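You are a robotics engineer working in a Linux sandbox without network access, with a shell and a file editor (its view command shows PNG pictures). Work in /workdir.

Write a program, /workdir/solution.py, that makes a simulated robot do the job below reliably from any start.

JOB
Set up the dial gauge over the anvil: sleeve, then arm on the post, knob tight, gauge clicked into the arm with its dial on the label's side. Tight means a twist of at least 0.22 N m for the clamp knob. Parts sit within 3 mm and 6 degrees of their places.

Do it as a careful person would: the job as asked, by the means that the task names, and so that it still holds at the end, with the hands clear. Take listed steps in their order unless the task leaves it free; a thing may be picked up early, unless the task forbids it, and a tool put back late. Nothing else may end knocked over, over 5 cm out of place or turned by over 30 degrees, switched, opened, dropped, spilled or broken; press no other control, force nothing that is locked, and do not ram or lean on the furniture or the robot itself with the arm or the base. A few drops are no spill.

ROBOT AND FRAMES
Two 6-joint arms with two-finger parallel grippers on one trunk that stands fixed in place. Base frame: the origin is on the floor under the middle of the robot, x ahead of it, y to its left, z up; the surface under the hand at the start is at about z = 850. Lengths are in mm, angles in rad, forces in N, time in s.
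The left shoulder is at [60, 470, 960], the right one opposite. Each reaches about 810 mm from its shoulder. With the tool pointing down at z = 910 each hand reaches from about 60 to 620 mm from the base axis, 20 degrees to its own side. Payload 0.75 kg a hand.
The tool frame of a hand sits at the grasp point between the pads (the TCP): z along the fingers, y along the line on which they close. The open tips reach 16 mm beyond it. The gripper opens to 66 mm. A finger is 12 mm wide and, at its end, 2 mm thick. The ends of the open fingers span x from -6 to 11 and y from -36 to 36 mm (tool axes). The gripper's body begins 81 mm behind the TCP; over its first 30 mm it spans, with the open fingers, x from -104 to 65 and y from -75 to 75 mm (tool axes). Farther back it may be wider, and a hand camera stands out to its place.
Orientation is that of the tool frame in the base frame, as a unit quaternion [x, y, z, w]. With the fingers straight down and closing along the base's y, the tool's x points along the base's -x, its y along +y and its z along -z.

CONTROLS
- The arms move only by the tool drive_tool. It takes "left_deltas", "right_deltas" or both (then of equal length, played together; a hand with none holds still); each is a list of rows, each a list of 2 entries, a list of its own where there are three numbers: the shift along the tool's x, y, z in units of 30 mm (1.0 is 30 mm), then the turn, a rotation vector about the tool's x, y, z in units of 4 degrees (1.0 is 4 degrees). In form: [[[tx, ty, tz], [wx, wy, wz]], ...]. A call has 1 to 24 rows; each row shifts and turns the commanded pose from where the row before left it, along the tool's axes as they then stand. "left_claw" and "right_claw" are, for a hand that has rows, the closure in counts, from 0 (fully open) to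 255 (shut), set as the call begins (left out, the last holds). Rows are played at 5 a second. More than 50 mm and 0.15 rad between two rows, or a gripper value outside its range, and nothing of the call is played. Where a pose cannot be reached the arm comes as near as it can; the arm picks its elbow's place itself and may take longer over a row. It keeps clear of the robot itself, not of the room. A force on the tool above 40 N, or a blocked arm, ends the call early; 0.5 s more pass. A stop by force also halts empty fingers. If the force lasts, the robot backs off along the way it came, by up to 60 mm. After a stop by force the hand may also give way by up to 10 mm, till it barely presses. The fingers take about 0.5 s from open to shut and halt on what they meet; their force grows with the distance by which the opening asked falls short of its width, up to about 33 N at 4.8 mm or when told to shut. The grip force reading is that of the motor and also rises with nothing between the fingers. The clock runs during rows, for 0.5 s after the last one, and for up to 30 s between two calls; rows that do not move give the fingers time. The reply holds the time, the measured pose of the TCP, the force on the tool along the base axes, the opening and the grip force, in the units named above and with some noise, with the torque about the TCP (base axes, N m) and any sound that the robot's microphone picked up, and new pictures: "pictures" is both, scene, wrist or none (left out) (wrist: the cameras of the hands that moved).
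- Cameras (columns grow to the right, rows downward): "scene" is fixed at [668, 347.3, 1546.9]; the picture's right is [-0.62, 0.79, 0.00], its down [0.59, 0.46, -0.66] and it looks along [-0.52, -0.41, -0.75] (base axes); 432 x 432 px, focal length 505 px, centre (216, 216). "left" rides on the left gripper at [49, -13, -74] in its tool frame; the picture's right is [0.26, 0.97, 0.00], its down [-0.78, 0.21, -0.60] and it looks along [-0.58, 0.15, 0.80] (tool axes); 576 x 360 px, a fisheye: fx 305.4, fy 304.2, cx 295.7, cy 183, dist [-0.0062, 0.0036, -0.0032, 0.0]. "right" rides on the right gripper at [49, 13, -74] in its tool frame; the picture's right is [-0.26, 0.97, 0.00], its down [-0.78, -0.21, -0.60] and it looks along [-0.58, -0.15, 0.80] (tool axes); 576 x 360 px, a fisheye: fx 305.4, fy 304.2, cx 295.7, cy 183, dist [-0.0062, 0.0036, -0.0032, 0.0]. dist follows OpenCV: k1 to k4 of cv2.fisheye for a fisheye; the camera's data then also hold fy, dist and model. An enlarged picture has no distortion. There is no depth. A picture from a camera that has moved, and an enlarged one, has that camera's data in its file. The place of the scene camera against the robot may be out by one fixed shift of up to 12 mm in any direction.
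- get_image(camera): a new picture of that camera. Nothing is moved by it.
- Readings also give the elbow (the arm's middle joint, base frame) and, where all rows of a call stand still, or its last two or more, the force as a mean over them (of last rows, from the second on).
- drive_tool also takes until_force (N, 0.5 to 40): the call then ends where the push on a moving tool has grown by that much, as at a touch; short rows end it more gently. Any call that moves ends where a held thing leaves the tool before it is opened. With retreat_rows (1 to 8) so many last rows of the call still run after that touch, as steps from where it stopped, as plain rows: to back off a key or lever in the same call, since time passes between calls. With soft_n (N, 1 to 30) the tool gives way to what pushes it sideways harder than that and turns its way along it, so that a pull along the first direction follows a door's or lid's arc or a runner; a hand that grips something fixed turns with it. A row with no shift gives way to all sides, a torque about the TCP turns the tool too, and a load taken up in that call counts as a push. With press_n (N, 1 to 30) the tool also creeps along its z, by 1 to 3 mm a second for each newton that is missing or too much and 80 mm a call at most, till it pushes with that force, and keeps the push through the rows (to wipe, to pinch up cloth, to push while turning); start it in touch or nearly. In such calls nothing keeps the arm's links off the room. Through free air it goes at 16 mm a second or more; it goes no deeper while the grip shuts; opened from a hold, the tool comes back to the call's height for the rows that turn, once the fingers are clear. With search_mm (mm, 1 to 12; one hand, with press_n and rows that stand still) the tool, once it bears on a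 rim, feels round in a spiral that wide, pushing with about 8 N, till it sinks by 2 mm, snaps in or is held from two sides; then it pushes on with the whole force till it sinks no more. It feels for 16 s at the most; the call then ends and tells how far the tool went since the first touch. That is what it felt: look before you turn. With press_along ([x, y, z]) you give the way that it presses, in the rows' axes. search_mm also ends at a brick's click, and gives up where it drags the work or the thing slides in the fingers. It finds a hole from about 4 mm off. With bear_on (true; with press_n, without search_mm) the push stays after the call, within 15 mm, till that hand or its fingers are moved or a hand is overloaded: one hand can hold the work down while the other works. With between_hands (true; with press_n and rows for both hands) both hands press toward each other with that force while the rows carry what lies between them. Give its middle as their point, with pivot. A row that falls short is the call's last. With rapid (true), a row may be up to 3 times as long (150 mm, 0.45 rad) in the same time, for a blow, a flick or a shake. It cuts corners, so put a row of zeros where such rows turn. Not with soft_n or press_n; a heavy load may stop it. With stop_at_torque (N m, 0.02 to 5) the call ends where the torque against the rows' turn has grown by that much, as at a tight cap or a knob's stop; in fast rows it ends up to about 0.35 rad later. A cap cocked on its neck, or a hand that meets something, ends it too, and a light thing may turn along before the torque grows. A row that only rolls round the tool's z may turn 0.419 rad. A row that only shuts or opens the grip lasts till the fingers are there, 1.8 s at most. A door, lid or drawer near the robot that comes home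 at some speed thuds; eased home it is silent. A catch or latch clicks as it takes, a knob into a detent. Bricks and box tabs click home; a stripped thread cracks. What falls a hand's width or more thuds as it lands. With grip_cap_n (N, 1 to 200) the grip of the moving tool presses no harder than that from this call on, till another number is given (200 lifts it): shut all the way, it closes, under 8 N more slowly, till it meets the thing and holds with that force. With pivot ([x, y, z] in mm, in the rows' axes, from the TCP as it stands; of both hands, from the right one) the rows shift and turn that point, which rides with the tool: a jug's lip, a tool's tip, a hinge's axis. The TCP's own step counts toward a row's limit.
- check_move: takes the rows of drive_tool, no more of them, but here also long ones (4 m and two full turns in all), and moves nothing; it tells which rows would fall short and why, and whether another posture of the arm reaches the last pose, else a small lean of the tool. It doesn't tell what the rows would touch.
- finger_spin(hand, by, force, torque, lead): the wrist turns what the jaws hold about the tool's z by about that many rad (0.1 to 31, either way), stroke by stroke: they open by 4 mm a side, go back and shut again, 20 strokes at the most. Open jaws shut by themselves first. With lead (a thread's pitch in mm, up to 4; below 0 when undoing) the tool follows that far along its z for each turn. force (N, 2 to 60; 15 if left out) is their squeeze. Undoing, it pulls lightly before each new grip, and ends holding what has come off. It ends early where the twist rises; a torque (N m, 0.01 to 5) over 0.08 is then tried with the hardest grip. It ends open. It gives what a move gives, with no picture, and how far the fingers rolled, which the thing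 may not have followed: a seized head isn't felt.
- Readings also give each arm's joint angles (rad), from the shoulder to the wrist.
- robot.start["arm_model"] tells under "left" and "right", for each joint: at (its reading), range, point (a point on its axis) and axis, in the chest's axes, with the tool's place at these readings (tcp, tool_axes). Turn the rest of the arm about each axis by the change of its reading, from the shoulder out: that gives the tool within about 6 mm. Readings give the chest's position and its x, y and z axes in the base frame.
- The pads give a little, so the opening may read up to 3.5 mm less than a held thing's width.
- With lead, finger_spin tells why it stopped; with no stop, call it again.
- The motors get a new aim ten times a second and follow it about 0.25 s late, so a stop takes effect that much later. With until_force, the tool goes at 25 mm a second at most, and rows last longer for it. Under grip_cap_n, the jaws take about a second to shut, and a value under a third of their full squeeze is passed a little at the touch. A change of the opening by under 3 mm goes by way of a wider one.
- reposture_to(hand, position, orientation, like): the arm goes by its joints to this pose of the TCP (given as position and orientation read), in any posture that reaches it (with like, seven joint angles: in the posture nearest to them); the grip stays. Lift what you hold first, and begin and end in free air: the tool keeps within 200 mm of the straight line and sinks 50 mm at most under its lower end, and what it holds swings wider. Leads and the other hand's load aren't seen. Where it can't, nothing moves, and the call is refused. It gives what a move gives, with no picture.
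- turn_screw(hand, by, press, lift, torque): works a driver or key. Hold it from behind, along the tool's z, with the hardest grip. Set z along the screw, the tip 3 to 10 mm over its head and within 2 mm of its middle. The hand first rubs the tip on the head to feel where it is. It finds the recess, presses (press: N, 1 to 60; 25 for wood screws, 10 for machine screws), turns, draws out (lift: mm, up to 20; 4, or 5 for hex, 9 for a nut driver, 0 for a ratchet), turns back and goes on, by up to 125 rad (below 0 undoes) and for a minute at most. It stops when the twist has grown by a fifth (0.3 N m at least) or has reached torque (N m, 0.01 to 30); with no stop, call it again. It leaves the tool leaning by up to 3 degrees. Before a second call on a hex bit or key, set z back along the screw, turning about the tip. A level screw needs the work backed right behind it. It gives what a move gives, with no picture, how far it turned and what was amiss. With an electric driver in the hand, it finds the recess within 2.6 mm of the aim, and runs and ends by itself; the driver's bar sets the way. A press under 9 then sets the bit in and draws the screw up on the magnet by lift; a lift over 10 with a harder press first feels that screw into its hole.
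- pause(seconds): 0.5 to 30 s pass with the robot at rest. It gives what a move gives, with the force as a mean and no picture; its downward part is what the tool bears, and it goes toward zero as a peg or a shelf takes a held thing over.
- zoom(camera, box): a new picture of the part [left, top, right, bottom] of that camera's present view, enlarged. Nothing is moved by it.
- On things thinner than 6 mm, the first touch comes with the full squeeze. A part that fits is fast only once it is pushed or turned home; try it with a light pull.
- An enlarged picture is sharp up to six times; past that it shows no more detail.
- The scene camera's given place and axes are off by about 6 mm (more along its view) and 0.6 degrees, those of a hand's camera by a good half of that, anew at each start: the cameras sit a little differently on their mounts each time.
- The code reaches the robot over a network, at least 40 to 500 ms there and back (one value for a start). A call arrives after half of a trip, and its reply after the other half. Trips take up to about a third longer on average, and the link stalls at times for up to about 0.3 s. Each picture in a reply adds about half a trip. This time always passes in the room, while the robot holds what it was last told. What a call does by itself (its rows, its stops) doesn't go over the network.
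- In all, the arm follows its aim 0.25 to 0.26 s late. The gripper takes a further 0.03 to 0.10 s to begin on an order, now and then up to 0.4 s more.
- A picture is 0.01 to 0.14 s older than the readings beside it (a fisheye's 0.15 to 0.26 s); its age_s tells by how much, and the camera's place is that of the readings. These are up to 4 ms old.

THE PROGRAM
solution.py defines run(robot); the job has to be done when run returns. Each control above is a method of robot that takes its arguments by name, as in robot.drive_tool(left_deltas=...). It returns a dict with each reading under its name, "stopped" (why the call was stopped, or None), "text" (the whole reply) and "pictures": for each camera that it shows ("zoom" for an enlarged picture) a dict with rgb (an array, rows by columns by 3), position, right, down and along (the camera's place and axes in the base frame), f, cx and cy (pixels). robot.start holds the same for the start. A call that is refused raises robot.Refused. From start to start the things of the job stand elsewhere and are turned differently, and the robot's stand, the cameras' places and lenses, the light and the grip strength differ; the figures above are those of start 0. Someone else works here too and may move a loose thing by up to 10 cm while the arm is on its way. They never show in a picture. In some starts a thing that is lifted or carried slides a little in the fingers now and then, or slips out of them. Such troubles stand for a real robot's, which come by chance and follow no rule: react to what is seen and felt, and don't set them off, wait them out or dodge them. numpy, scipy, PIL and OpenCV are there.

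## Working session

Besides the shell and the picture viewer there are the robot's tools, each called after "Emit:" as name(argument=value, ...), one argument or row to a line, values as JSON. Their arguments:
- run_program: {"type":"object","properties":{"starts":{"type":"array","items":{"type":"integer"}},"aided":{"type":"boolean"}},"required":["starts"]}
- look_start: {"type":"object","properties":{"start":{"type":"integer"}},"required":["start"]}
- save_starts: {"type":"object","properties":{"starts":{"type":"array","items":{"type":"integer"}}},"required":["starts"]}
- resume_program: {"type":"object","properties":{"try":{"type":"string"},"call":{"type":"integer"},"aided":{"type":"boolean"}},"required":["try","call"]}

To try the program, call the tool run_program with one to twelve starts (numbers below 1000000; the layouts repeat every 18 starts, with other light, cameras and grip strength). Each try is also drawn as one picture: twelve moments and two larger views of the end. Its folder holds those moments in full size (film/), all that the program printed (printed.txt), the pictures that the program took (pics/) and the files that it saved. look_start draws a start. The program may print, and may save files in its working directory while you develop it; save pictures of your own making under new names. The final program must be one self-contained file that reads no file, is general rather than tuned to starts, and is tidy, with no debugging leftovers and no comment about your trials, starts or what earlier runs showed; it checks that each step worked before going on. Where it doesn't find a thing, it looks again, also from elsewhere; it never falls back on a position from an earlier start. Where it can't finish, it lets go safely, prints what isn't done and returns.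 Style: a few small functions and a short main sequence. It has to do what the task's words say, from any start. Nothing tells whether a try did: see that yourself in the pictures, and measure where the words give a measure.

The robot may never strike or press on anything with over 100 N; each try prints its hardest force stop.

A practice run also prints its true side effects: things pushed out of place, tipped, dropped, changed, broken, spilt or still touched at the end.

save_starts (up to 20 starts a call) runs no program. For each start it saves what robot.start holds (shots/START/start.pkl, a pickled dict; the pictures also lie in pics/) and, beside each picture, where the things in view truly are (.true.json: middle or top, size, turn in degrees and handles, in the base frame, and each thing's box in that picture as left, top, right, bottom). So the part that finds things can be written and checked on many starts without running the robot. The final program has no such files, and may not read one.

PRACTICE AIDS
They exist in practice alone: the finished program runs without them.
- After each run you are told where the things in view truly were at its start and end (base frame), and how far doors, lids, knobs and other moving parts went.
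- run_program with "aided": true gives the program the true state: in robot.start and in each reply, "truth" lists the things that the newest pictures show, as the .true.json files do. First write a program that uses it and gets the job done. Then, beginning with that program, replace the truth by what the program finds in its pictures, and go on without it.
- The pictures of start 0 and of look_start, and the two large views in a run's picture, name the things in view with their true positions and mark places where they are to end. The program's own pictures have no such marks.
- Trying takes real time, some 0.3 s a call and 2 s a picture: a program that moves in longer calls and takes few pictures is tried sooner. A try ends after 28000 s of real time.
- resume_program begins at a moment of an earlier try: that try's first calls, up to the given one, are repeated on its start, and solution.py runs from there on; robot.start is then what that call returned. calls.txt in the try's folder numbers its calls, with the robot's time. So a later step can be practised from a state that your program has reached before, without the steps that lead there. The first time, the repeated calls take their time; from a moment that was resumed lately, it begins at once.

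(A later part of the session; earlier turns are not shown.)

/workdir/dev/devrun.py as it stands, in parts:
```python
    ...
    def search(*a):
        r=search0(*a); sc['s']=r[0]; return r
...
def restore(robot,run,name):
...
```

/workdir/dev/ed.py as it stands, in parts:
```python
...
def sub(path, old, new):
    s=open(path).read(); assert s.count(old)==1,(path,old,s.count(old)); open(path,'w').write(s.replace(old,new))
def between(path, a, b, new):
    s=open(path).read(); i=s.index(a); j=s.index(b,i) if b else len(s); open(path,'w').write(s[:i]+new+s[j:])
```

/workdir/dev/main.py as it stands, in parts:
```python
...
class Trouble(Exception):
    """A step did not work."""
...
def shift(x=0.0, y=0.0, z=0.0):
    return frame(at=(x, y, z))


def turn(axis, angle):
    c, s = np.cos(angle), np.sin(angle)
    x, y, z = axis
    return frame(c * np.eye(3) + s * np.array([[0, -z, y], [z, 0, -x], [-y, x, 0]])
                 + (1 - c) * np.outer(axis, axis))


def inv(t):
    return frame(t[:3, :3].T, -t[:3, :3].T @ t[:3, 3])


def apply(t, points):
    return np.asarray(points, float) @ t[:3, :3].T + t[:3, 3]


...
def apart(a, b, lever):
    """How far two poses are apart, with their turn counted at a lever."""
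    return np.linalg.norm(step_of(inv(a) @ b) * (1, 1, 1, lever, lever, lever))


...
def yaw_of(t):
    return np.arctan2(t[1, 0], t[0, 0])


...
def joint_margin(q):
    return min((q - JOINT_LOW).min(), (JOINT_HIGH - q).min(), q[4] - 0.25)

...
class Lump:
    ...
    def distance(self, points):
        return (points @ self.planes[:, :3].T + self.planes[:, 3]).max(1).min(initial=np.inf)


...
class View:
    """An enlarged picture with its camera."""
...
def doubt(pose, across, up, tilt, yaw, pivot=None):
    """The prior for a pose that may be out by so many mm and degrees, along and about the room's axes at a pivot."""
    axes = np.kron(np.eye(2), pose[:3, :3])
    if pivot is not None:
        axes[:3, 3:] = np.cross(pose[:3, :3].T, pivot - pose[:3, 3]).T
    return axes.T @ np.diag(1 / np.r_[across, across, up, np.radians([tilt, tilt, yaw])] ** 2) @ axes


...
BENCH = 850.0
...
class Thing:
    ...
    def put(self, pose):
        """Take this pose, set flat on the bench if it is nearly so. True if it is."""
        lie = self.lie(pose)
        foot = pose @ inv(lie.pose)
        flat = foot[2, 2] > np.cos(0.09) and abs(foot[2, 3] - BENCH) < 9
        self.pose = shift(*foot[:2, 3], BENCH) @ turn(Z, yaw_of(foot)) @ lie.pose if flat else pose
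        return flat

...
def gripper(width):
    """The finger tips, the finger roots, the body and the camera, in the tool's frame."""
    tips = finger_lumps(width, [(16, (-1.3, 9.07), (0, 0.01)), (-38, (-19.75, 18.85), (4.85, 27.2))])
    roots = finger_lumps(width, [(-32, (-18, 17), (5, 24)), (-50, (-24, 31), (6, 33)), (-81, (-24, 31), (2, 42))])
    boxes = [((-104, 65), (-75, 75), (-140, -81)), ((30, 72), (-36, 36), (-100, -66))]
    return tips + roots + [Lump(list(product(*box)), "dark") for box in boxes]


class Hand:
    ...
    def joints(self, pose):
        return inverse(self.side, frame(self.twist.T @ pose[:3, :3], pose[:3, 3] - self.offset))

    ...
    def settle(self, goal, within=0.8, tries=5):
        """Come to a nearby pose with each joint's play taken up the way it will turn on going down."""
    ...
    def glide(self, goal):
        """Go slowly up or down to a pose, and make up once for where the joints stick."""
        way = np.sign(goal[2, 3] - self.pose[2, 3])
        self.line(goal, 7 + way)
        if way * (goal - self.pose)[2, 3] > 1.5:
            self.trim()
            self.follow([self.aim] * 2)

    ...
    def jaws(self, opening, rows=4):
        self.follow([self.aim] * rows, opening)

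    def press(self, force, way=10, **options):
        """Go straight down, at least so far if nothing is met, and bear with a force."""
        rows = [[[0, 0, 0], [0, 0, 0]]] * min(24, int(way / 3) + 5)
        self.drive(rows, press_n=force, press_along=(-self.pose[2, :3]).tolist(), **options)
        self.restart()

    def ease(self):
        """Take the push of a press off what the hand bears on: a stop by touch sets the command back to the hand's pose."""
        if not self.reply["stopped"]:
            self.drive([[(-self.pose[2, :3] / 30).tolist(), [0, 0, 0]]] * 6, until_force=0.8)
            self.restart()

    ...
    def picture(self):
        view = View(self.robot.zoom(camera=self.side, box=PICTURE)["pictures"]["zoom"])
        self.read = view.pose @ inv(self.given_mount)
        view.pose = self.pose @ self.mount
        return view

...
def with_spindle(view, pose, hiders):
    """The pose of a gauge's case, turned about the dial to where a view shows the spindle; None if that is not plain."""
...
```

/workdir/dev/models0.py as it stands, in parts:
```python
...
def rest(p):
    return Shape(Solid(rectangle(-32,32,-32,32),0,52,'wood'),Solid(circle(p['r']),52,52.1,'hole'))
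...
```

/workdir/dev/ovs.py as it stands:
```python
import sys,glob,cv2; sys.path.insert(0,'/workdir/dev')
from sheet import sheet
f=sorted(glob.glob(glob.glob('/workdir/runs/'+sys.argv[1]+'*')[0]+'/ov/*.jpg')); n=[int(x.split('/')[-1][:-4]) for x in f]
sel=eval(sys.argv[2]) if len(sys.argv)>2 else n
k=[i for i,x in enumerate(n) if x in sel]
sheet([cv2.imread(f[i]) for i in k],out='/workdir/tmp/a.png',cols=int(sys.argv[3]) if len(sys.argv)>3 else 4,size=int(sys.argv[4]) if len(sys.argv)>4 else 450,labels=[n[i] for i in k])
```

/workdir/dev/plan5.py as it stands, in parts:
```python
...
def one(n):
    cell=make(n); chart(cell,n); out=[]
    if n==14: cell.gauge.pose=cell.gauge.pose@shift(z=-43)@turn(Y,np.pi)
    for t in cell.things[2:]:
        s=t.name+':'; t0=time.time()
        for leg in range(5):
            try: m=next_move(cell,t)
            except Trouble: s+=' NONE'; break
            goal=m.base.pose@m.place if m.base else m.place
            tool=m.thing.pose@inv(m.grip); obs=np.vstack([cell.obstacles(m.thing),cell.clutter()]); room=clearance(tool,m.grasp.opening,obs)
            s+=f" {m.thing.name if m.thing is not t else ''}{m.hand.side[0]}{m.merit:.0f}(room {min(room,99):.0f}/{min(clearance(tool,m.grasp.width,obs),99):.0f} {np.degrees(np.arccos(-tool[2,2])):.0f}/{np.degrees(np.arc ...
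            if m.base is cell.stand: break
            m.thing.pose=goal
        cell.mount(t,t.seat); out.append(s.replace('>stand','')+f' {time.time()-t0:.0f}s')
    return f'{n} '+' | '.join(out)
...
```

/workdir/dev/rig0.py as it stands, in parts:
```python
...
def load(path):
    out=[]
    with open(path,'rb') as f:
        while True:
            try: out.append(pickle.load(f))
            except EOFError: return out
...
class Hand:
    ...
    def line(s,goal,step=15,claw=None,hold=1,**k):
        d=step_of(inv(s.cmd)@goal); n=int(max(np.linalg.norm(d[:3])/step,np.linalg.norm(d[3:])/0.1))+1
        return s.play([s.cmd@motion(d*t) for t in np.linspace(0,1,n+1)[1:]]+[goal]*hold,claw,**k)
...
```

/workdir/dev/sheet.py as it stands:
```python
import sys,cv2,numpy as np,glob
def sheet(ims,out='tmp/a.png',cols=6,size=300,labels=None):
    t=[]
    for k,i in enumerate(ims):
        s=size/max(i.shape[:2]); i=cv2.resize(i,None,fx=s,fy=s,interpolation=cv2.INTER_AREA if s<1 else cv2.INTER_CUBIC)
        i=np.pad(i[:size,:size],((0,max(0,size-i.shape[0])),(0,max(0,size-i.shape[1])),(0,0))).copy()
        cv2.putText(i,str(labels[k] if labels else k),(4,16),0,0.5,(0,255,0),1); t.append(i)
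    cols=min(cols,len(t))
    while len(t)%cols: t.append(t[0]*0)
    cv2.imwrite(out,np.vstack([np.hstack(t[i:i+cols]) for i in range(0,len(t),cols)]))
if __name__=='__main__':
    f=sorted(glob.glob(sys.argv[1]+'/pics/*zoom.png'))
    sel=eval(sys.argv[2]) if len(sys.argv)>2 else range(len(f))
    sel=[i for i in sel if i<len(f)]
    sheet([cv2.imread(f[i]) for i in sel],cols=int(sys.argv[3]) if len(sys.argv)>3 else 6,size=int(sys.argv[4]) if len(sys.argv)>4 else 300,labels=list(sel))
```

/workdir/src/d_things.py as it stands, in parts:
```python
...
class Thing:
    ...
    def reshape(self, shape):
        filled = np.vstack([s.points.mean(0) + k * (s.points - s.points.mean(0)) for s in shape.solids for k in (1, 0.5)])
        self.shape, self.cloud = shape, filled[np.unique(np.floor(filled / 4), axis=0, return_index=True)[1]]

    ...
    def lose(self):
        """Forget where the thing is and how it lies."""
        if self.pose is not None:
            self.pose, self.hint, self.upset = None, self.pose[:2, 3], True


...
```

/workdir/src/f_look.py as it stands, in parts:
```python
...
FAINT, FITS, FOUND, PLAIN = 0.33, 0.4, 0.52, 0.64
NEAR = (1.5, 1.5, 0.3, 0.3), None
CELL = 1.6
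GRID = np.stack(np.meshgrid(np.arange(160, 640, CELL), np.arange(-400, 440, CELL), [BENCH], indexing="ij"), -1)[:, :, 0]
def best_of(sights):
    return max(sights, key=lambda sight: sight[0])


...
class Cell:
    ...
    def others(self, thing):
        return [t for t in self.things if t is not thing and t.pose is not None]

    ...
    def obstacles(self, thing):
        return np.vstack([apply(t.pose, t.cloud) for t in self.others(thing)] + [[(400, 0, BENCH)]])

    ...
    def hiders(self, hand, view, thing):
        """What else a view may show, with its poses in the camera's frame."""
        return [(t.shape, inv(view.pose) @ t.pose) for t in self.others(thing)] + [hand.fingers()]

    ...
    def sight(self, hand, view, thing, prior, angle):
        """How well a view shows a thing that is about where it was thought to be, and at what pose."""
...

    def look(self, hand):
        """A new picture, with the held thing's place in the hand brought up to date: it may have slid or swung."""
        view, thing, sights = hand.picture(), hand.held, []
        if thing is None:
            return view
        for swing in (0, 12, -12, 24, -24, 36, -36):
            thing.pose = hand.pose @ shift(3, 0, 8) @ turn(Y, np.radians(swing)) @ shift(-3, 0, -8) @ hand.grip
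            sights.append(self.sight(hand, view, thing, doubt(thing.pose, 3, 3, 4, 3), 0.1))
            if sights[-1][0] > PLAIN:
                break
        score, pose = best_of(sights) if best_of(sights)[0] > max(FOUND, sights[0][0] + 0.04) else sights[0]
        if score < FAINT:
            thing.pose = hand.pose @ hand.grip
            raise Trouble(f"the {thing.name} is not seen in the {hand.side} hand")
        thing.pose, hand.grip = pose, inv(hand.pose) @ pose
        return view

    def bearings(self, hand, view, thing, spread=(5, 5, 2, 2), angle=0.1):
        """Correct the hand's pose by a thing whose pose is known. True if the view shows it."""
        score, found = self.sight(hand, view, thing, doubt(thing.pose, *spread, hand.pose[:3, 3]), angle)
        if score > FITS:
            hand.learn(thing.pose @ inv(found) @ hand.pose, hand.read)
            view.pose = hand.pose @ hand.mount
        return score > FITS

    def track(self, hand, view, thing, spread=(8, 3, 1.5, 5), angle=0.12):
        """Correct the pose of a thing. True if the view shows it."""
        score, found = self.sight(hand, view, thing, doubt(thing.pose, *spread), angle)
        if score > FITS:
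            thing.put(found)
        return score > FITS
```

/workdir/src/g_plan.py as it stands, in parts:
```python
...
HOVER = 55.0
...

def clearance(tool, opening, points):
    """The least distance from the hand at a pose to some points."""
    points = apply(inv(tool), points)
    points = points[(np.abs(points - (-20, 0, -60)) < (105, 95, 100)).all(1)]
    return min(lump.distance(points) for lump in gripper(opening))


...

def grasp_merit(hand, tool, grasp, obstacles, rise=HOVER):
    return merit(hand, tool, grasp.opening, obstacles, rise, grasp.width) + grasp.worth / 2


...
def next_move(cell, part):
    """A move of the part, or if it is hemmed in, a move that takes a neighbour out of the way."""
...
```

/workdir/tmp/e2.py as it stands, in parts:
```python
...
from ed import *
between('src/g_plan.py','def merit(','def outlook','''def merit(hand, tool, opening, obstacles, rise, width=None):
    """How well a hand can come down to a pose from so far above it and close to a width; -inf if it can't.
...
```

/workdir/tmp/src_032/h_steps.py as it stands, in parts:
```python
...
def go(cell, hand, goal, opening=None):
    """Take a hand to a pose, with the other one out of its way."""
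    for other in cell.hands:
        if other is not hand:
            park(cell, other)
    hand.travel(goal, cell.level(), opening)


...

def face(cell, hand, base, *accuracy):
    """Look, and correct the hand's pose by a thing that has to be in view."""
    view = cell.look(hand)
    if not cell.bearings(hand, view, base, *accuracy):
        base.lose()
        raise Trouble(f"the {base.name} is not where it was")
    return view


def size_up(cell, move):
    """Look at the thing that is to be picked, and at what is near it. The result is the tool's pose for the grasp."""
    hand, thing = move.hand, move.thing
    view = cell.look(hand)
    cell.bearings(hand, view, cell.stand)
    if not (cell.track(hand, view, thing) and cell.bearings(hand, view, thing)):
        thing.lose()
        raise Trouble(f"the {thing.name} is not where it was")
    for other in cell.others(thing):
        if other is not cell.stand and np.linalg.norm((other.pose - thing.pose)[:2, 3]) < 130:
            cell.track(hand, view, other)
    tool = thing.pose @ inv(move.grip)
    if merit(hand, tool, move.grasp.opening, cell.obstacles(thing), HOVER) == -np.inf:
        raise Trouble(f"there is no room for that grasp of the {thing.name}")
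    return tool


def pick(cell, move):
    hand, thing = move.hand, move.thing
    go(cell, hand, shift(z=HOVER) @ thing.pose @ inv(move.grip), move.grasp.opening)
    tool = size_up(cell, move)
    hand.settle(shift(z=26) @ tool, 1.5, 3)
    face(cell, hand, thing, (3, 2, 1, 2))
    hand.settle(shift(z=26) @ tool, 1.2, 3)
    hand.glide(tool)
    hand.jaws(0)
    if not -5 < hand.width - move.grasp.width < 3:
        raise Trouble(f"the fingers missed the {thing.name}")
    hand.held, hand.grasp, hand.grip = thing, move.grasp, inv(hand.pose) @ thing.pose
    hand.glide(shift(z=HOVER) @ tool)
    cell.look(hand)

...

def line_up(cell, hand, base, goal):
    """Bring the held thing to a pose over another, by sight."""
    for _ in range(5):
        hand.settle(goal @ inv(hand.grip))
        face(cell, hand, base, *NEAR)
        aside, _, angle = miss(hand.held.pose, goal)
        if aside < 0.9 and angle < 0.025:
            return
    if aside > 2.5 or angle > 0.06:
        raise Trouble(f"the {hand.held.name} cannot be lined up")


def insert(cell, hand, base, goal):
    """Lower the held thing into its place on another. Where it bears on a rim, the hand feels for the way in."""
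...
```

View /workdir/tmp/a.png

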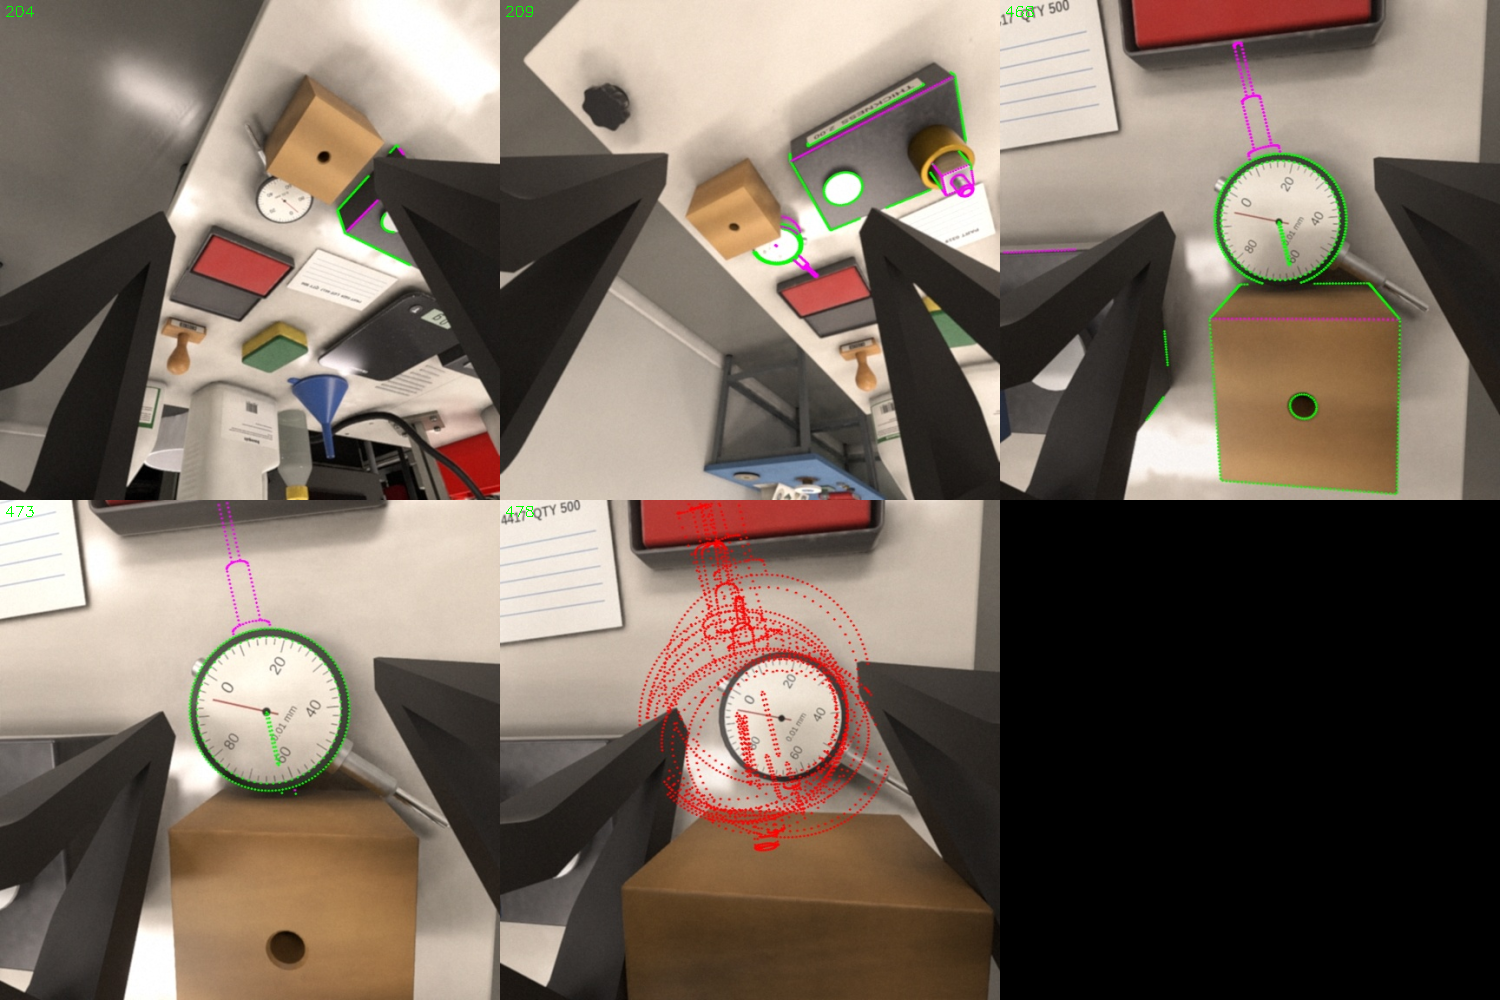

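```bash
cd /workdir; export OMP_NUM_THREADS=1 OPENBLAS_NUM_THREADS=1; cat > tmp/e3.py <<'EOF'
import sys; sys.path.insert(0,'dev')
from ed import *
between('src/g_plan.py','def clearance(','def grasp_merit','''def clearances(tool, opening, points):
    """The least distance from each piece of the hand at a pose to some points."""
    points = apply(inv(tool), points)
    points = points[(np.abs(points - (-20, 0, -60)) < (105, 95, 100)).all(1)]
    return np.array([lump.distance(points) for lump in gripper(opening)])


def merit(hand, tool, opening, obstacles, rise, width=None):
    """How well a hand can come down to a pose from so far above it, and close to a width; -inf if it can't."""
    lows = [(lump.corners @ tool[2, :3]).min() + tool[2, 3] - BENCH for lump in gripper(opening)]
    if min(lows[:2]) < 0.5 or min(lows[2:]) < 10:
        return -np.inf
    margin = min(joint_margin(hand.joints(shift(z=z) @ tool)) for z in (0, rise))
    if margin < 0.04:
        return -np.inf
    room = min(clearances(shift(z=z) @ tool, opening, obstacles).min() for z in (0, rise / 3, rise * 2 / 3, rise))
    if width and room >= 0.5:
        # One closing finger may brush another thing, but the two must not pinch it.
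        fingers = clearances(tool, width, obstacles)[:4].reshape(2, 2).min(0)
        room = min(room, fingers.min() + 5, fingers.max())
    return -np.inf if room < 0.5 else 12 * np.log(min(room, 12) / 12) + 40 * min(margin - 0.25, 0)


''')
between('src/h_steps.py','def face(','def line_up','''def face(cell, hand, base, *accuracy):
    """Look, and correct the hand's pose by a thing that has to be in view."""
    view = cell.look(hand)
    if not (cell.bearings(hand, view, base, *accuracy) or cell.bearings(hand, view, base, *FAR)):
        base.lose()
        raise Trouble(f"the {base.name} is not where it was")
    return view


def check_spindle(cell, hand, view):
    """See from close by that the spindle of a lying gauge points the way it seemed to."""
    gauge = cell.gauge
    turned = with_spindle(view, gauge.pose, cell.hiders(hand, view, gauge))
    if turned is not None and apart(turned, gauge.pose, 1) > 0.3:
        gauge.put(turned)
        raise Trouble("the gauge is turned another way")


def size_up(cell, move):
    """Look at the thing that is to be picked, and at what is near it. The result is the tool's pose for the grasp."""
    hand, thing = move.hand, move.thing
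    view = cell.look(hand)
    cell.bearings(hand, view, cell.stand)
    if not (cell.track(hand, view, thing) and cell.bearings(hand, view, thing)):
        thing.lose()
        raise Trouble(f"the {thing.name} is not where it was")
    for other in cell.others(thing):
        if other is not cell.stand and np.linalg.norm((other.pose - thing.pose)[:2, 3]) < 130:
            cell.track(hand, view, other)
    if thing is cell.gauge and abs(thing.pose[2, 0]) > 0.8:
        check_spindle(cell, hand, view)
    tool = thing.pose @ inv(move.grip)
    if grasp_merit(hand, tool, move.grasp, cell.obstacles(thing)) == -np.inf:
        raise Trouble(f"there is no room for that grasp of the {thing.name}")
    return tool


def pick(cell, move):
    """Take a thing up. Till it is seen in the hand, the grasp counts as one that has failed."""
    hand, thing = move.hand, move.thing
    go(cell, hand, shift(z=HOVER) @ thing.pose @ inv(move.grip), move.grasp.opening)
    tool = size_up(cell, move)
    thing.failed.append(tool)
    hand.settle(shift(z=26) @ tool, 1.5, 3)
    face(cell, hand, thing, (3, 2, 1, 2))
    hand.settle(shift(z=26) @ tool, 1.2, 3)
    hand.glide(tool)
    hand.jaws(0)
    if not -5 < hand.width - move.grasp.width < 3:
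        raise Trouble(f"the fingers missed the {thing.name}")
    hand.held, hand.grasp, hand.grip = thing, move.grasp, inv(hand.pose) @ thing.pose
    hand.glide(shift(z=HOVER) @ tool)
    if cell.find_held(hand, hand.picture()) < FAINT:
        set_down(hand, tool, 10, 0)
        thing.lose()
        raise Trouble(f"the {thing.name} did not come up with the hand")
    thing.failed.pop()


def release(hand, back=0.0):
    """Let go and rise, after drawing back along the fingers by so much."""
    hand.ease()
    hand.held, clear = None, hand.pose @ shift(z=-back)
    hand.jaws(hand.grasp.opening)
    if back:
        hand.line(clear, 4)
    hand.glide(shift(z=HOVER) @ clear)


def set_down(hand, tool, gap, back):
    """Go down toward a pose, feel for the bench over the last gap, and let go."""
    hand.glide(shift(z=gap) @ tool)
    hand.press(3, gap + 4)
    release(hand, back)


def put_down(cell, hand, goal):
    """Set the held thing on the bench. One that is set down tipped, or unseen, has to be found anew."""
    thing = hand.held
    go(cell, hand, shift(z=HOVER) @ goal @ inv(hand.grip))
    view = hand.picture()
    seen = cell.find_held(hand, view) >= FAINT
    cell.bearings(hand, view, cell.stand)
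    set_down(hand, goal @ inv(hand.grip), 6 if seen else 30, 0 if thing.put(goal) else 24)
    if not (thing.put(goal) and seen):
        thing.lose()


''')
between('src/f_look.py','    def look(self, hand):','    def bearings','''    def find_held(self, hand, view):
        """Bring the held thing's place in the hand up to date: it may have slid or swung. The result is how well it shows."""
        thing, sights = hand.held, []
        for swing in (0, 12, -12, 24, -24, 36, -36):
            thing.pose = hand.pose @ shift(3, 0, 8) @ turn(Y, np.radians(swing)) @ shift(-3, 0, -8) @ hand.grip
            sights.append(self.sight(hand, view, thing, doubt(thing.pose, 3, 3, 4, 3), 0.1))
            if sights[-1][0] > PLAIN:
                break
        score, pose = best_of(sights) if best_of(sights)[0] > max(FOUND, sights[0][0] + 0.04) else sights[0]
        if score >= FAINT:
            hand.grip = inv(hand.pose) @ pose
        thing.pose = hand.pose @ hand.grip
        return score

    def look(self, hand):
        """A new picture, in which the thing that the hand holds has to show."""
        view = hand.picture()
        if hand.held and self.find_held(hand, view) < FAINT:
            raise Trouble(f"the {hand.held.name} is not seen in the {hand.side} hand")
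        return view

''')
sub('src/f_look.py','NEAR = (1.5, 1.5, 0.3, 0.3), None\n','''# How far a hand may be from where it is thought to be: a spread as doubt takes it, and the angle over which to search.
NEAR, FAR = ((1.5, 1.5, 0.3, 0.3), None), ((8, 8, 4, 4), 0.2)
''')
EOF
python3 tmp/e3.py; sh build.sh; sed -i 's/room=clearance(tool,m.grasp.opening,obs)/room=clearances(tool,m.grasp.opening,obs).min()/; s/min(clearance(tool,m.grasp.width,obs),99)/min(clearances(tool,m.grasp.width,obs).min(),99)/' dev/plan5.py
cat > tmp/t1.py <<'EOF'
import sys; sys.path.insert(0,'/workdir/dev')
from devrun import *
from rig0 import load
L=load('/workdir/runs/032_start60/log.pkl')
class R: start=L[0][2]
cell=restore(R,'032_start60','fit_partgauge'); h=cell.hands[1]; h.width=66
for n in (468,473):
    v=View(L[n][2]['pictures']['zoom']); h.read=v.pose@inv(h.given_mount); v.pose=h.pose@h.mount
    G=cell.gauge
    cell.bearings(h,v,cell.stand); cell.track(h,v,G); cell.bearings(h,v,G); cell.track(h,v,cell.rest)
    t0=time.time()
    try: check_spindle(cell,h,v); print('same')
    except Trouble as t: print(t)
    print(G.pose[:3,3],np.degrees(np.arctan2(-G.pose[1,2],-G.pose[0,2])),cell.rest.pose[:3,3],np.degrees(yaw_of(cell.rest.pose)),time.time()-t0)
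m=next_move(cell,G); tool=G.pose@inv(m.grip); obs=cell.obstacles(G); print(m.merit,m.hand.side,tool[:3,2],clearances(tool,66,obs),clearances(tool,56,obs))
EOF
python3 tmp/t1.py
```

```text
the gauge is turned another way
[505.1  -6.9 860.0] -122.66914455310143 [440.7 -16.7 850.0] 0.5581897538415328 1.9279747009277344
same
[505.6  -6.3 860.0] -122.3412287066854 [441.5 -15.9 850.0] 0.6440931891907804 1.930030345916748
-54.16985331292856 right [ 0.3  0.1 -0.9] [ 5.5  6.7  5.3  6.8 15.4  5.0] [ 2.0  5.9  0.8  2.0 15.4  5.0]
```

```bash
cd /workdir; grep -n "TROUBLE\|FORCED" runs/032_start66/out.txt; cat dev/v.sh; python3 - <<'EOF'
import re,glob,numpy as np
# residual after each settle in line_up
for f in sorted(glob.glob('/workdir/runs/03[12]_*/out.txt')):
    L=open(f).read().split('\n'); inl=False; res=[]
    for i,l in enumerate(L):
        if re.search(r'\] [A-Z_]+( |$)',l): inl='LINE_UP' in l
        if inl and '  see' in l and 'drive' in L[i-1] and 'press' not in L[i-1] and 'until' not in L[i-1]:
            e=np.array(re.search(r'err \[(.*?)\]',L[i-1]).group(1).split(),float); res.append((round(float(np.linalg.norm(e)),1),l.split(']')[0][1:]))
    print(f.split('/')[3],sorted(res)[::-1][:4])
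EOF
```

```text
94:[61] TROUBLE line_up the stand is not where it was
95:[61] TROUBLE insert the stand is not where it was
96:[61] TROUBLE fit_part the stand is not where it was
252:[158] TROUBLE pick the knob is not where it was
253:[158] TROUBLE fit_part the knob is not where it was
622:[475] FORCED DROP gauge
628:[480] TROUBLE fit_part the gauge slipped out of the right hand
# compact log view: sh dev/v.sh RUN from to
grep -v "drive . [0-9]*  \[.*[0-9]  $" runs/$1/out.txt | awk -F'[][]' -v a=$2 -v b=$3 '$2>=a && $2<=b' | sed 's/  */ /g; s/stopped in row/ST/' | cut -c1-${4:-170}
031_start36 []
031_start38 []
031_start39 []
031_start43 []
031_start44 []
031_start45 []
031_start46 []
031_start47 []
031_start49 []
031_start50 []
031_start52 []
031_start53 []
032_start4 []
032_start43 []
032_start45 []
032_start47 []
032_start49 []
032_start50 []
032_start54 []
032_start55 []
032_start59 []
032_start60 []
032_start66 []
032_start69 []
```

```bash
cd /workdir; sed -n '60,112p' runs/032_start66/out.txt | cut -c1-200
```

```text
[37]    drive r 8 {'press_n': 8, 'search_mm': 3} [407.2   8.9 954.5] err [-0.5  4.0 -2.1] F [-4.1 -1.6 10.1] tq 0.11 w 32.5  the right tool went since the first touch: [-0.2, 4.2, -2.2]
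[38]   see r sleeve 0.57 234 [ 1.3  7.9 -0.1  2.7  7.6  0.4] 
[38]   see r stand 0.44 222 [-2.9  1.2 -0.7  0.2  0.1 -0.6] 
[38]   miss 19.0 up 40.2 ang 9.0
[39]    drive r 6 {'until_force': 0.8} [410.1   7.9 955.2] err [ 0.0  0.0 -0.0] F [4.2 6.2 5.8] tq -0.04 w 32.5 stopped in row 2 (right hand): the force on the tool changed by as much as was asked; th
[40]    drive r 5  [399.2  -1.1 983.5] err [-6.4  6.7 -3.9] F [ 1.4  2.3 -5.0] tq 0.08 w 32.5  
[41]    drive r 2  [405.5 -11.2 987.0] err [-0.1 -3.4 -0.4] F [-0.5  1.1 -5.2] tq 0.08 w 32.5  
[42]   see r sleeve 0.54 248 [-0.2  0.2  0.2  1.5  1.6 -0.2] 
[42]   see r stand 0.77 302 [-4.9 -0.8  1.7 -0.5 -0.3  1.7] 
[42] LINE_UP right stand
[43]    drive r 2  [411.2 -14.8 971.6] err [ 5.5 -6.7 -0.6] F [ 9.2 12.4  0.6] tq -0.06 w 32.5  
[44]    drive r 6  [411.4 -14.6 971.8] err [ 5.7 -6.5 -0.4] F [-0.2 -0.5  3.4] tq 0.05 w 32.5  
[45]    drive r 6  [411.7 -13.1 973.8] err [ 6.0 -5.0  1.6] F [ 0.7 -0.3  4.7] tq 0.05 w 32.5  
[46]    drive r 6  [410.4 -12.3 975.0] err [ 4.7 -4.2  2.8] F [-0.1 -4.1  6.9] tq 0.04 w 32.5  
[47]    drive r 6  [410.4 -11.8 975.4] err [ 4.7 -3.7  3.2] F [ 1.3 -3.6  9.1] tq 0.08 w 32.5  
[48]    drive r 6  [410.2 -12.2 974.5] err [ 4.5 -4.1  2.3] F [-1.8 -8.7  8.4] tq 0.03 w 32.5  
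[49]   see r sleeve 0.55 247 [-0.0  0.0  0.0  0.4  0.5  0.3] 
[49]   see r stand 0.80 282 [-0.0  0.5  0.3 -0.0  0.0  0.2] 
[49]   miss 6.9 up 2.1 ang 0.6
[50]    drive r 6  [411.5 -12.3 974.0] err [ 5.7 -4.3  1.7] F [ -1.9 -10.0   9.0] tq 0.08 w 32.5  
[51]    drive r 6  [409.5 -11.1 976.2] err [ 3.7 -3.1  3.9] F [-0.5 -7.0 12.7] tq -0.05 w 32.5  
[52]    drive r 6  [410.6 -10.7 975.6] err [ 4.8 -2.7  3.3] F [ 2.0 -7.2 14.5] tq 0.08 w 32.5  
[53]    drive r 6  [410.6 -11.1 974.1] err [ 4.8 -3.1  1.8] F [ 3.2 -6.1 15.6] tq 0.01 w 32.5  
[54]    drive r 6  [410.8 -11.8 973.1] err [ 5.0 -3.8  0.8] F [  0.0 -13.4  12.6] tq 0.07 w 32.5  
[55]   see r sleeve 0.56 245 [-0.1 -0.6  0.6 -0.3 -0.1 -0.3] 
[55]   see r stand 0.83 319 [0.3 0.7 0.1 0.1 0.1 0.1] 
[55]   miss 7.7 up 1.3 ang 1.5
[56]    drive r 6  [409.1  -9.8 973.8] err [ 3.2 -2.4  2.2] F [ -0.4 -14.5  12.4] tq 0.08 w 32.5  
[57]    drive r 6  [408.8 -10.1 969.5] err [ 2.9 -2.7 -2.1] F [  1.9 -13.1  11.6] tq -0.03 w 32.6  
[58]    drive r 6  [369.8  16.6 953.5] err [-36.1  24.0 -18.1] F [0.2 2.5 2.3] tq 0.04 w 32.5  
[59]    drive r 6  [387.3   4.7 968.6] err [-18.6  12.1  -3.0] F [-5.5 -3.4  3.7] tq 0.06 w 32.5  
[60]    drive r 6  [388.6   2.5 968.9] err [-17.3   9.9  -2.7] F [-8.6 -3.9  3.0] tq 0.07 w 32.5  
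[61]   see r sleeve 0.61 246 [-1.4 -6.5  1.4 -8.5 -0.5  0.2] 
[61]   see r stand 0.38 335 [1.7 5.5 0.8 0.1 0.1 0.1] REJECTED
[61] TROUBLE line_up the stand is not where it was
[61] TROUBLE insert the stand is not where it was
[61] TROUBLE fit_part the stand is not where it was
[61] BACK_OFF
[62]    drive r 7  [ 409.9  -10.2 1011.7] err [ 20.8 -13.1 -12.3] F [ -8.3 -12.4  -5.3] tq -0.06 w 32.5  
[63]    drive r 2  [ 395.9   -1.0 1018.2] err [ 6.8 -3.9 -5.8] F [-5.6 -9.9 -5.6] tq -0.04 w 32.5  
[63] FIND_STAND
[64]    drive r 22  [ 227.3 -380.8 1081.5] err [-2.7 -0.8  1.5] F [3.0 3.6 1.5] tq -0.09 w 32.5  
[65]    drive r 2  [ 227.5 -381.7 1080.0] err [-2.5 -1.7 -0.0] F [-1.0  0.0 -2.2] tq -0.10 w 32.5  
[66]    drive l 18  [ 328.2   46.0 1054.1] err [  2.8  -0.7 -10.9] F [-5.4  8.8 -5.6] tq 0.12 w 66.0  
[67]    drive l 2  [ 327.9   45.0 1054.2] err [  2.5  -1.7 -10.8] F [ 1.1  0.1 -2.7] tq 0.12 w 66.0  
[68]   scan l stand 0.66 [406.7 -27.2 852.0] [-0.0 -0.0  5.5] hint [406.7 -27.2] 6s
[68] SET_ASIDE right
[68] PUT_DOWN right
[69]    drive l 18  [ 223.6  382.1 1083.6] err [-6.4  2.1  3.6] F [ 2.0 -2.6  3.1] tq -0.04 w 66.0  
[70]    drive l 2  [ 226.4  380.8 1078.3] err [-3.6  0.8 -1.7] F [-1.9 -0.7 -3.0] tq -0.05 w 66.0  
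[71]    drive r 18  [ 261.9  -78.0 1010.2] err [  5.1   1.4 -10.5] F [-2.0 -6.9 -2.9] tq -0.12 w 32.5  
[72]    drive r 6  [260.0 -74.1 927.1] err [ 2.0  2.2 -3.1] F [-2.7 -9.0 -1.8] tq -0.03 w 32.5  
[73]   see r sleeve 0.79 233 [-1.6  0.7 -3.3  6.2  9.4 -0.0] 
```

```bash
cd /workdir; sed -n '28,60p' runs/032_start66/out.txt | cut -c1-220; python3 dev/ovs.py 032_start66 'range(24,62)' 4 400
```

```text
[13]   see r sleeve 0.80 265 [ 1.4 -1.0 -5.0  0.8  1.0  0.0] 
[14]    drive r 3  [282.7  22.0 899.5] err [-0.1 -0.9 -2.9] F [0.4 1.2 2.2] tq 0.05 w 50.0  
[15]    drive r 6  [281.6  22.1 899.7] err [-1.2 -0.8 -2.7] F [ 0.0 -0.5  2.2] tq 0.07 w 50.0  
[16]    drive r 6  [281.9  23.2 899.4] err [-0.9  0.3 -3.0] F [1.3 4.1 2.6] tq 0.06 w 50.0  
[17]   see r sleeve 0.77 263 [ 0.1 -0.4  0.7  0.1  0.1  0.0] 
[18]    drive r 6  [281.8  23.3 901.8] err [-1.0  0.4 -0.6] F [-1.3 -1.8  2.4] tq 0.07 w 50.0  
[19]    drive r 5  [282.2  23.0 876.8] err [-0.6  0.1  0.4] F [0.1 1.5 3.4] tq 0.09 w 50.0  
[20]    drive r 4  [282.4  22.6 876.0] err [-0.4 -0.3 -0.4] F [2.1 9.3 7.7] tq 0.00 w 33.0  
[21]    drive r 7  [282.4  22.4 932.0] err [-0.4 -0.5  0.6] F [ 0.0  2.3 -5.0] tq -0.06 w 33.0  
[22]   see r sleeve 0.67 260 [-0.3  0.2  0.6  1.0  0.1 -0.0] 
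[22] INSERT right stand
[23]    drive r 24  [ 356.2   -1.5 1022.6] err [-1.7 -0.1 -0.1] F [ -8.2 -13.4  -6.0] tq 0.13 w 32.6  
[24]    drive r 15  [ 406.7  -28.0 1072.1] err [-0.2  1.9  5.7] F [ 2.6  5.1 -1.9] tq 0.05 w 32.6  
[25]    drive r 2  [ 406.3  -29.4 1067.0] err [-0.6  0.5  0.6] F [10.5 13.2  5.0] tq 0.08 w 32.6  
[26]   see r sleeve 0.68 260 [ 0.0  0.1  0.2  0.6 -0.1 -0.0] 
[26]   see r stand 0.94 367 [ 3.2  4.7  1.8 -0.5 -0.7 -0.6] 
[27]    drive r 8  [407.1  -4.0 979.9] err [ 0.2 -4.0 -6.3] F [0.6 0.3 2.2] tq 0.08 w 32.6  
[28]    drive r 6  [405.4  -1.8 980.9] err [-1.5 -1.8 -5.3] F [ 9.3 14.6  0.7] tq -0.10 w 32.6  
[29]    drive r 6  [406.5  -0.1 984.9] err [-0.4 -0.1 -1.3] F [ 9.9 15.5  1.5] tq -0.12 w 32.6  
[30]   see r sleeve 0.74 261 [-0.0 -0.1 -0.2  0.0 -0.2  0.0] 
[30]   see r stand 0.89 273 [-1.4 -0.2  0.8  0.0 -0.2  0.6] 
[30] LINE_UP right stand
[31]    drive r 2  [406.7  -1.5 970.2] err [-0.2 -1.5 -1.2] F [10.0 14.5  1.4] tq -0.10 w 32.6  
[32]    drive r 6  [405.9  -1.6 970.0] err [-1.0 -1.6 -1.4] F [10.4 14.3  0.9] tq -0.09 w 32.6  
[33]    drive r 6  [406.7  -0.6 970.5] err [-0.2 -0.6 -0.9] F [ 3.5  6.6 -2.8] tq -0.09 w 32.6  
[34]   see r sleeve 0.75 261 [ 0.0 -0.0 -0.0 -0.1  0.0  0.0] 
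[34]   see r stand 0.88 294 [-0.1  0.0  0.0 -0.2  0.0  0.1] 
[34]   miss 0.9 up -0.8 ang 0.2
[35]    drive r 23 {'press_n': 4} [407.6  -0.2 963.3] err [ 0.6 -0.2 -8.1] F [5.9 9.1 7.2] tq -0.10 w 32.6  
[35]   miss 1.1 up 47.9 ang 1.3
[36]    drive r 8 {'press_n': 8, 'search_mm': 3} [407.7   4.9 956.6] err [ 0.0 -0.0  0.0] F [3.7 4.9 4.4] tq -0.03 w 32.5 stopped in row 8 (right hand): it sank and bears again, or is held from two sides; the commanded p
[36]   miss 6.1 up 41.3 ang 2.7
[37]    drive r 8 {'press_n': 8, 'search_mm': 3} [407.2   8.9 954.5] err [-0.5  4.0 -2.1] F [-4.1 -1.6 10.1] tq 0.11 w 32.5  the right tool went since the first touch: [-0.2, 4.2, -2.2]
```

View /workdir/tmp/a.png

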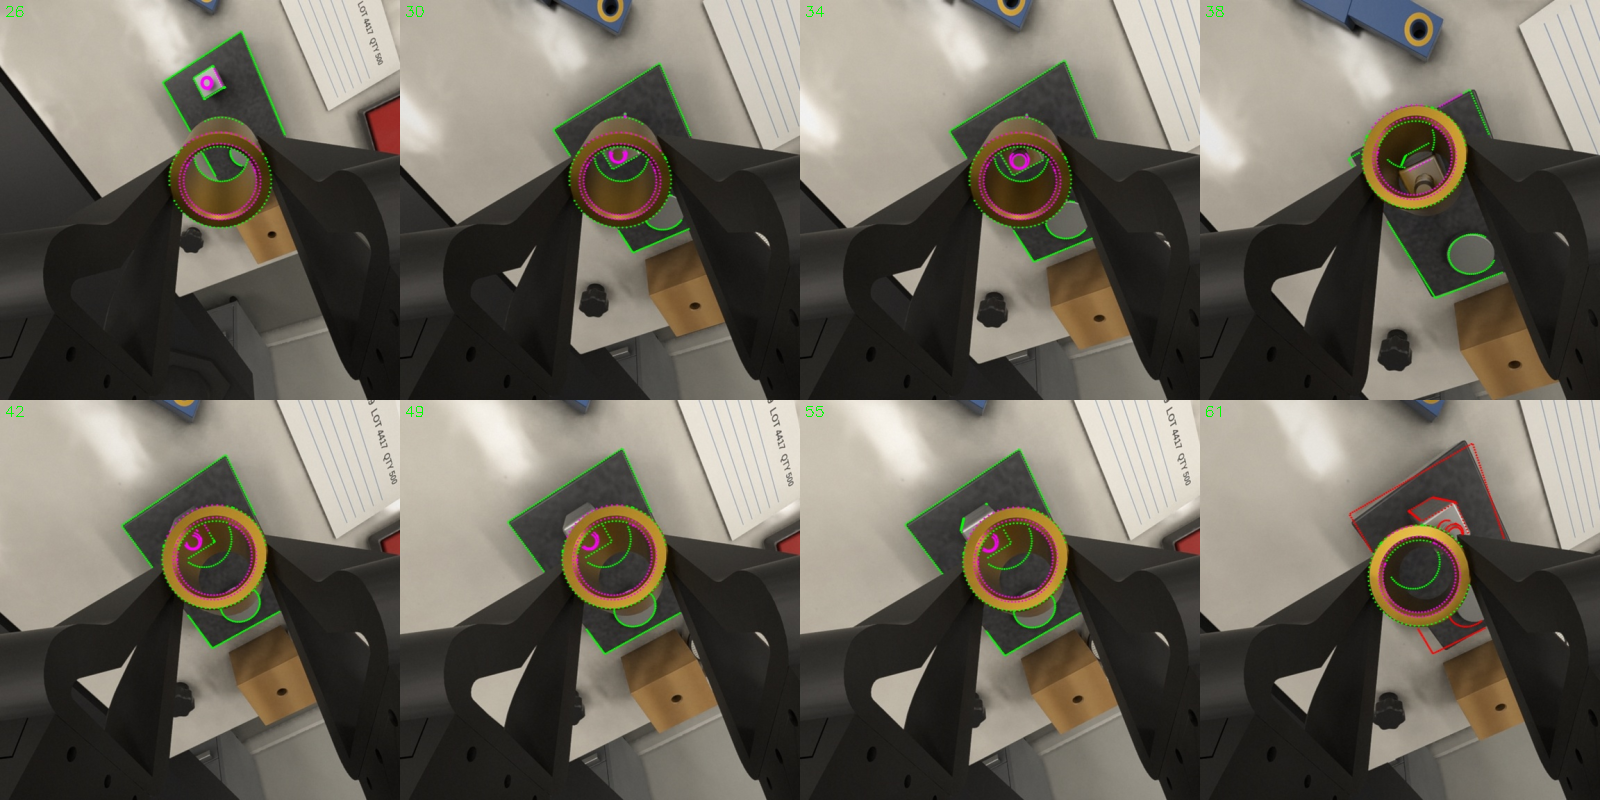

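```bash
cd /workdir; export OMP_NUM_THREADS=1 OPENBLAS_NUM_THREADS=1; time python3 tmp/k4.py; python3 dev/yaws.py 032
```

```text
c mean 0.08 sd 0.38
   31_start36 c True 0.83 yaw -2.8 true -3.0 shift [-0.6  0.6  2.2]
   31_start38 c True 0.86 yaw -3.1 true -3.0 shift [0.7 0.2 0.3]
   31_start39 c True 0.82 yaw -2.7 true -3.0 shift [ 0.2  0.9 -0.1]
   31_start44 c True 0.81 yaw -2.9 true -3.0 shift [-1.3 -0.2  0.9]
   31_start46 c True 0.82 yaw 0.7 true 1.0 shift [-0.5 -0.3 -0.1]
   31_start52 c True 0.83 yaw -2.1 true -2.0 shift [-0.4  1.0 -0.3]
   31_start53 c True 0.77 yaw -2.2 true -2.0 shift [-0.4 -0.2 -0.1]
   032_start4 c True 0.75 yaw -2.7 true -3.0 shift [-0.4  0.9  0.5]
   32_start43 c True 0.74 yaw -0.2 true 0.0 shift [ 0.1  1.1 -0.4]
   32_start45 c True 0.88 yaw -1.2 true -1.0 shift [0.3 0.6 0.5]
   32_start47 c True 0.80 yaw -1.6 true -2.0 shift [-0.1  1.0  0.2]
   32_start49 c True 0.77 yaw 0.1 true 1.0 shift [ 0.2 -0.4 -0.3]
   32_start50 c True 0.90 yaw -2.8 true -3.0 shift [-0.2 -0.0 -0.1]
   32_start54 c True 0.86 yaw -2.7 true -3.0 shift [0.6 2.4 1.5]
   32_start55 c True 0.81 yaw -1.4 true -2.0 shift [-0.3  0.6  0.1]
   32_start66 c True 0.79 yaw -1.2 true -2.0 shift [ 0.4 -0.0  1.4]
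   32_start69 c True 0.83 yaw -2.9 true -3.0 shift [-0.1  0.0  1.2]
r mean 0.17 sd 0.62
   31_start36 r True 0.58 yaw -2.1 true -3.0 shift [ 0.4  0.3 -0.1] gauge 0.62 x 0.1 tip -3.0 true -3.8
   31_start38 r True 0.77 yaw -2.5 true -3.0 shift [-0.0 -0.1  1.1] gauge 0.64 x -1.9 tip -2.9 true -4.2
   31_start39 r False 0.12 yaw -3.1 true -3.0 shift [ 0.4 -7.1 -7.0] gauge 0.55 x -15.3 tip -19.4 true -3.4
   31_start44 r True 0.75 yaw -2.8 true -3.0 shift [-0.7  0.6 -0.6] gauge 0.66 x -1.8 tip -2.6 true -4.0
   31_start46 r True 0.81 yaw 0.9 true 1.0 shift [ 0.2  0.5 -0.9] gauge 0.65 x 3.2 tip 2.7 true 1.0
   31_start52 r True 0.82 yaw -0.7 true 0.0 shift [ 0.3 -0.4  1.1] gauge 0.61 x -0.3 tip 1.0 true -0.8
   31_start53 r True 0.74 yaw -1.8 true -2.0 shift [ 0.3 -0.6  1.2] gauge 0.59 x -1.8 tip -2.2 true -2.6
   032_start4 r True 0.64 yaw -2.9 true -3.0 shift [-0.4  0.8 -0.5] gauge 0.59 x -1.7 tip -2.8 true -4.3
   32_start43 r True 0.89 yaw 1.2 true 2.0 shift [-0.1  0.4 -0.2] gauge 0.63 x 3.3 tip 2.7 true 2.4
   32_start45 r True 0.68 yaw -0.4 true 0.0 shift [-0.3  0.2  0.5] gauge 0.59 x 1.6 tip 1.1 true -0.4
   32_start47 r True 0.71 yaw -1.0 true -2.0 shift [-0.2  0.3 -0.8] gauge 0.62 x 0.6 tip 0.0 true -2.6
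   32_start49 r True 0.73 yaw -0.0 true 1.0 shift [-0.4  0.8 -0.4] gauge 0.60 x 1.7 tip 1.6 true -0.4
   32_start50 r True 0.79 yaw -2.4 true -3.0 shift [-0.8 -0.1  0.4] gauge 0.64 x -2.0 tip -2.7 true -4.1
   32_start54 r True 0.64 yaw -2.6 true -3.0 shift [0.5 1.4 1.5] gauge 0.63 x 2.0 tip -3.2 true -4.4
   32_start55 r True 0.72 yaw -1.0 true -2.0 shift [-0.2  0.3 -1.0] gauge 0.61 x -0.2 tip -0.8 true -3.0
   32_start66 r True 0.72 yaw 0.3 true 0.0 shift [ 0.2 -0.1  1.3] gauge 0.66 x 2.0 tip 1.4 true 0.4
   32_start69 r True 0.58 yaw -2.1 true -3.0 shift [-0.5 -0.2 -1.0] gauge 0.62 x -0.8 tip -3.0 true -4.0
e mean -0.12 sd 0.69
   31_start36 e True 0.63 yaw -3.1 true -3.0 shift [0.4 1.0 0.5] gauge 0.70 x -1.8 tip -3.4 true -3.8
   31_start38 e True 0.80 yaw -3.1 true -3.0 shift [ 0.5  0.5 -0.4] gauge 0.75 x -2.3 tip -2.8 true -4.2
   31_start39 e False 0.16 yaw -0.9 true -3.0 shift [12.0  8.8 -3.6] gauge 0.18 x -0.5 tip -0.2 true -3.4
   31_start44 e True 0.80 yaw -3.1 true -3.0 shift [-0.5 -0.1 -0.5] gauge 0.73 x -3.6 tip -3.0 true -4.0
   31_start46 e True 0.84 yaw 0.8 true 1.0 shift [-0.1 -0.1  0.1] gauge 0.76 x 1.4 tip 2.4 true 1.0
   31_start52 e True 0.80 yaw -0.8 true 0.0 shift [-0.0  0.0  0.3] gauge 0.73 x -0.1 tip 0.1 true -0.8
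   31_start53 e True 0.71 yaw -2.2 true -2.0 shift [ 0.2  1.1 -0.8] gauge 0.72 x 0.3 tip -1.5 true -2.6
   032_start4 e True 0.65 yaw -3.2 true -3.0 shift [-0.3  1.3  1.1] gauge 0.77 x -1.1 tip -3.1 true -4.3
   32_start43 e True 0.80 yaw 1.1 true 2.0 shift [-0.1 -0.6  0.3] gauge 0.71 x 1.3 tip 2.1 true 2.4
   32_start45 e True 0.76 yaw -0.4 true 0.0 shift [-0.3  0.5 -0.4] gauge 0.73 x 0.7 tip 0.3 true 0.2
   32_start47 e True 0.74 yaw -2.2 true -2.0 shift [0.5 2.2 0.9] gauge 0.73 x 1.5 tip -0.4 true -2.6
   32_start49 e True 0.74 yaw -0.3 true 1.0 shift [-0.1 -0.2 -0.3] gauge 0.66 x 0.1 tip 1.2 true -0.4
   32_start50 e True 0.67 yaw -3.0 true -3.0 shift [-0.5  1.2  0.1] gauge 0.69 x -1.6 tip -3.4 true -4.1
   32_start54 e True 0.83 yaw -3.3 true -3.0 shift [0.3 1.0 0.1] gauge 0.76 x -1.8 tip -2.8 true -4.4
   32_start55 e True 0.78 yaw -1.9 true -2.0 shift [ 0.2  0.7 -0.7] gauge 0.73 x -1.2 tip -1.3 true -3.0
   32_start66 e True 0.75 yaw 0.4 true 0.0 shift [-0.4 -1.2 -0.2] gauge 0.76 x -0.4 tip 0.3 true 0.4
   32_start69 e True 0.72 yaw -2.7 true -3.0 shift [-0.4  1.6 -0.9] gauge 0.73 x 0.2 tip -2.2 true -4.0
/032_start4 <0 t0 t-1 t0 t-2 P-3 >-3 | seen ['-2.0'] gauge off [-4.3  0.7] z 954.0 yaw -2.0 stand [404.0, -82.0] -93.0
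032_start43 <0 t0 t1 t0 t-1 t0 P0 >0 >1 >2 | seen ['-0.1'] gauge off [ 2.4 -0. ] z 952.0 yaw 0.0 stand [403.0, 17.0] -89.0
032_start45 <0 t0 t-1 t0 P0 P-1 >-1 >0 | seen ['-0.9'] gauge off [ 0.2 -0.4] z 953.0 yaw -1.0 stand [456.0, 74.0] -82.0
032_start47 <0 t0 t-1 t0 t-1 t0 t-1 t0 t-1 P0 P-1 P-2 >-2 | seen ['-1.2'] gauge off [-2.6  0. ] z 953.0 yaw -1.0 stand [403.0, -76.0] -89.0
032_start49 <0 t0 t-1 t0 t-1 t0 t-1 t0 t1 t0 t1 t0 t1 t0 t2 t1 t0 t2 t3 t2 t1 P1 >1 | seen ['0.2'] gauge off [-0.4 -0.1] z 953.0 yaw 1.0 stand [450.0, -37.0] -86.0
032_start50 <0 t0 t-1 t0 t-1 t0 t-1 t0 t-3 P-3 >-3 | seen ['-0.8'] gauge off [-4.1  0.3] z 954.0 yaw 0.0 stand [405.0, -26.0] -83.0
032_start54 <0 t0 t1 t0 t-1 t-2 P-2 P-3 >-3 | seen ['-2.5'] gauge off [-4.4  0.2] z 954.0 yaw -2.0 stand [401.0, 20.0] -86.0
032_start55 <0 t0 t-1 t-2 P-2 >-2 | seen ['-0.7'] gauge off [-3.  0.] z 953.0 yaw -1.0 stand [455.0, -135.0] -90.0
032_start59 -
032_start60 <0 t0 t-1 t0 t-2 P-2 >-2 | seen ['-0.9'] gauge off [  35.4 -114.6] z 860.0 yaw 58.0 stand [454.0, 116.0] -89.0
032_start66 <0 t0 t-2 P-2 >-2 >0 | seen ['-0.6'] gauge off [ 0.4 -0.7] z 953.0 yaw -1.0 stand [402.0, -20.0] -79.0
032_start69 <0 t0 t-1 t-3 P-3 >-3 | seen ['-1.8'] gauge off [-4.  0.] z 954.0 yaw 1.0 stand [455.0, 114.0] -90.0
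real	0m39.113s
user	1m10.187s
sys	0m0.728s
```

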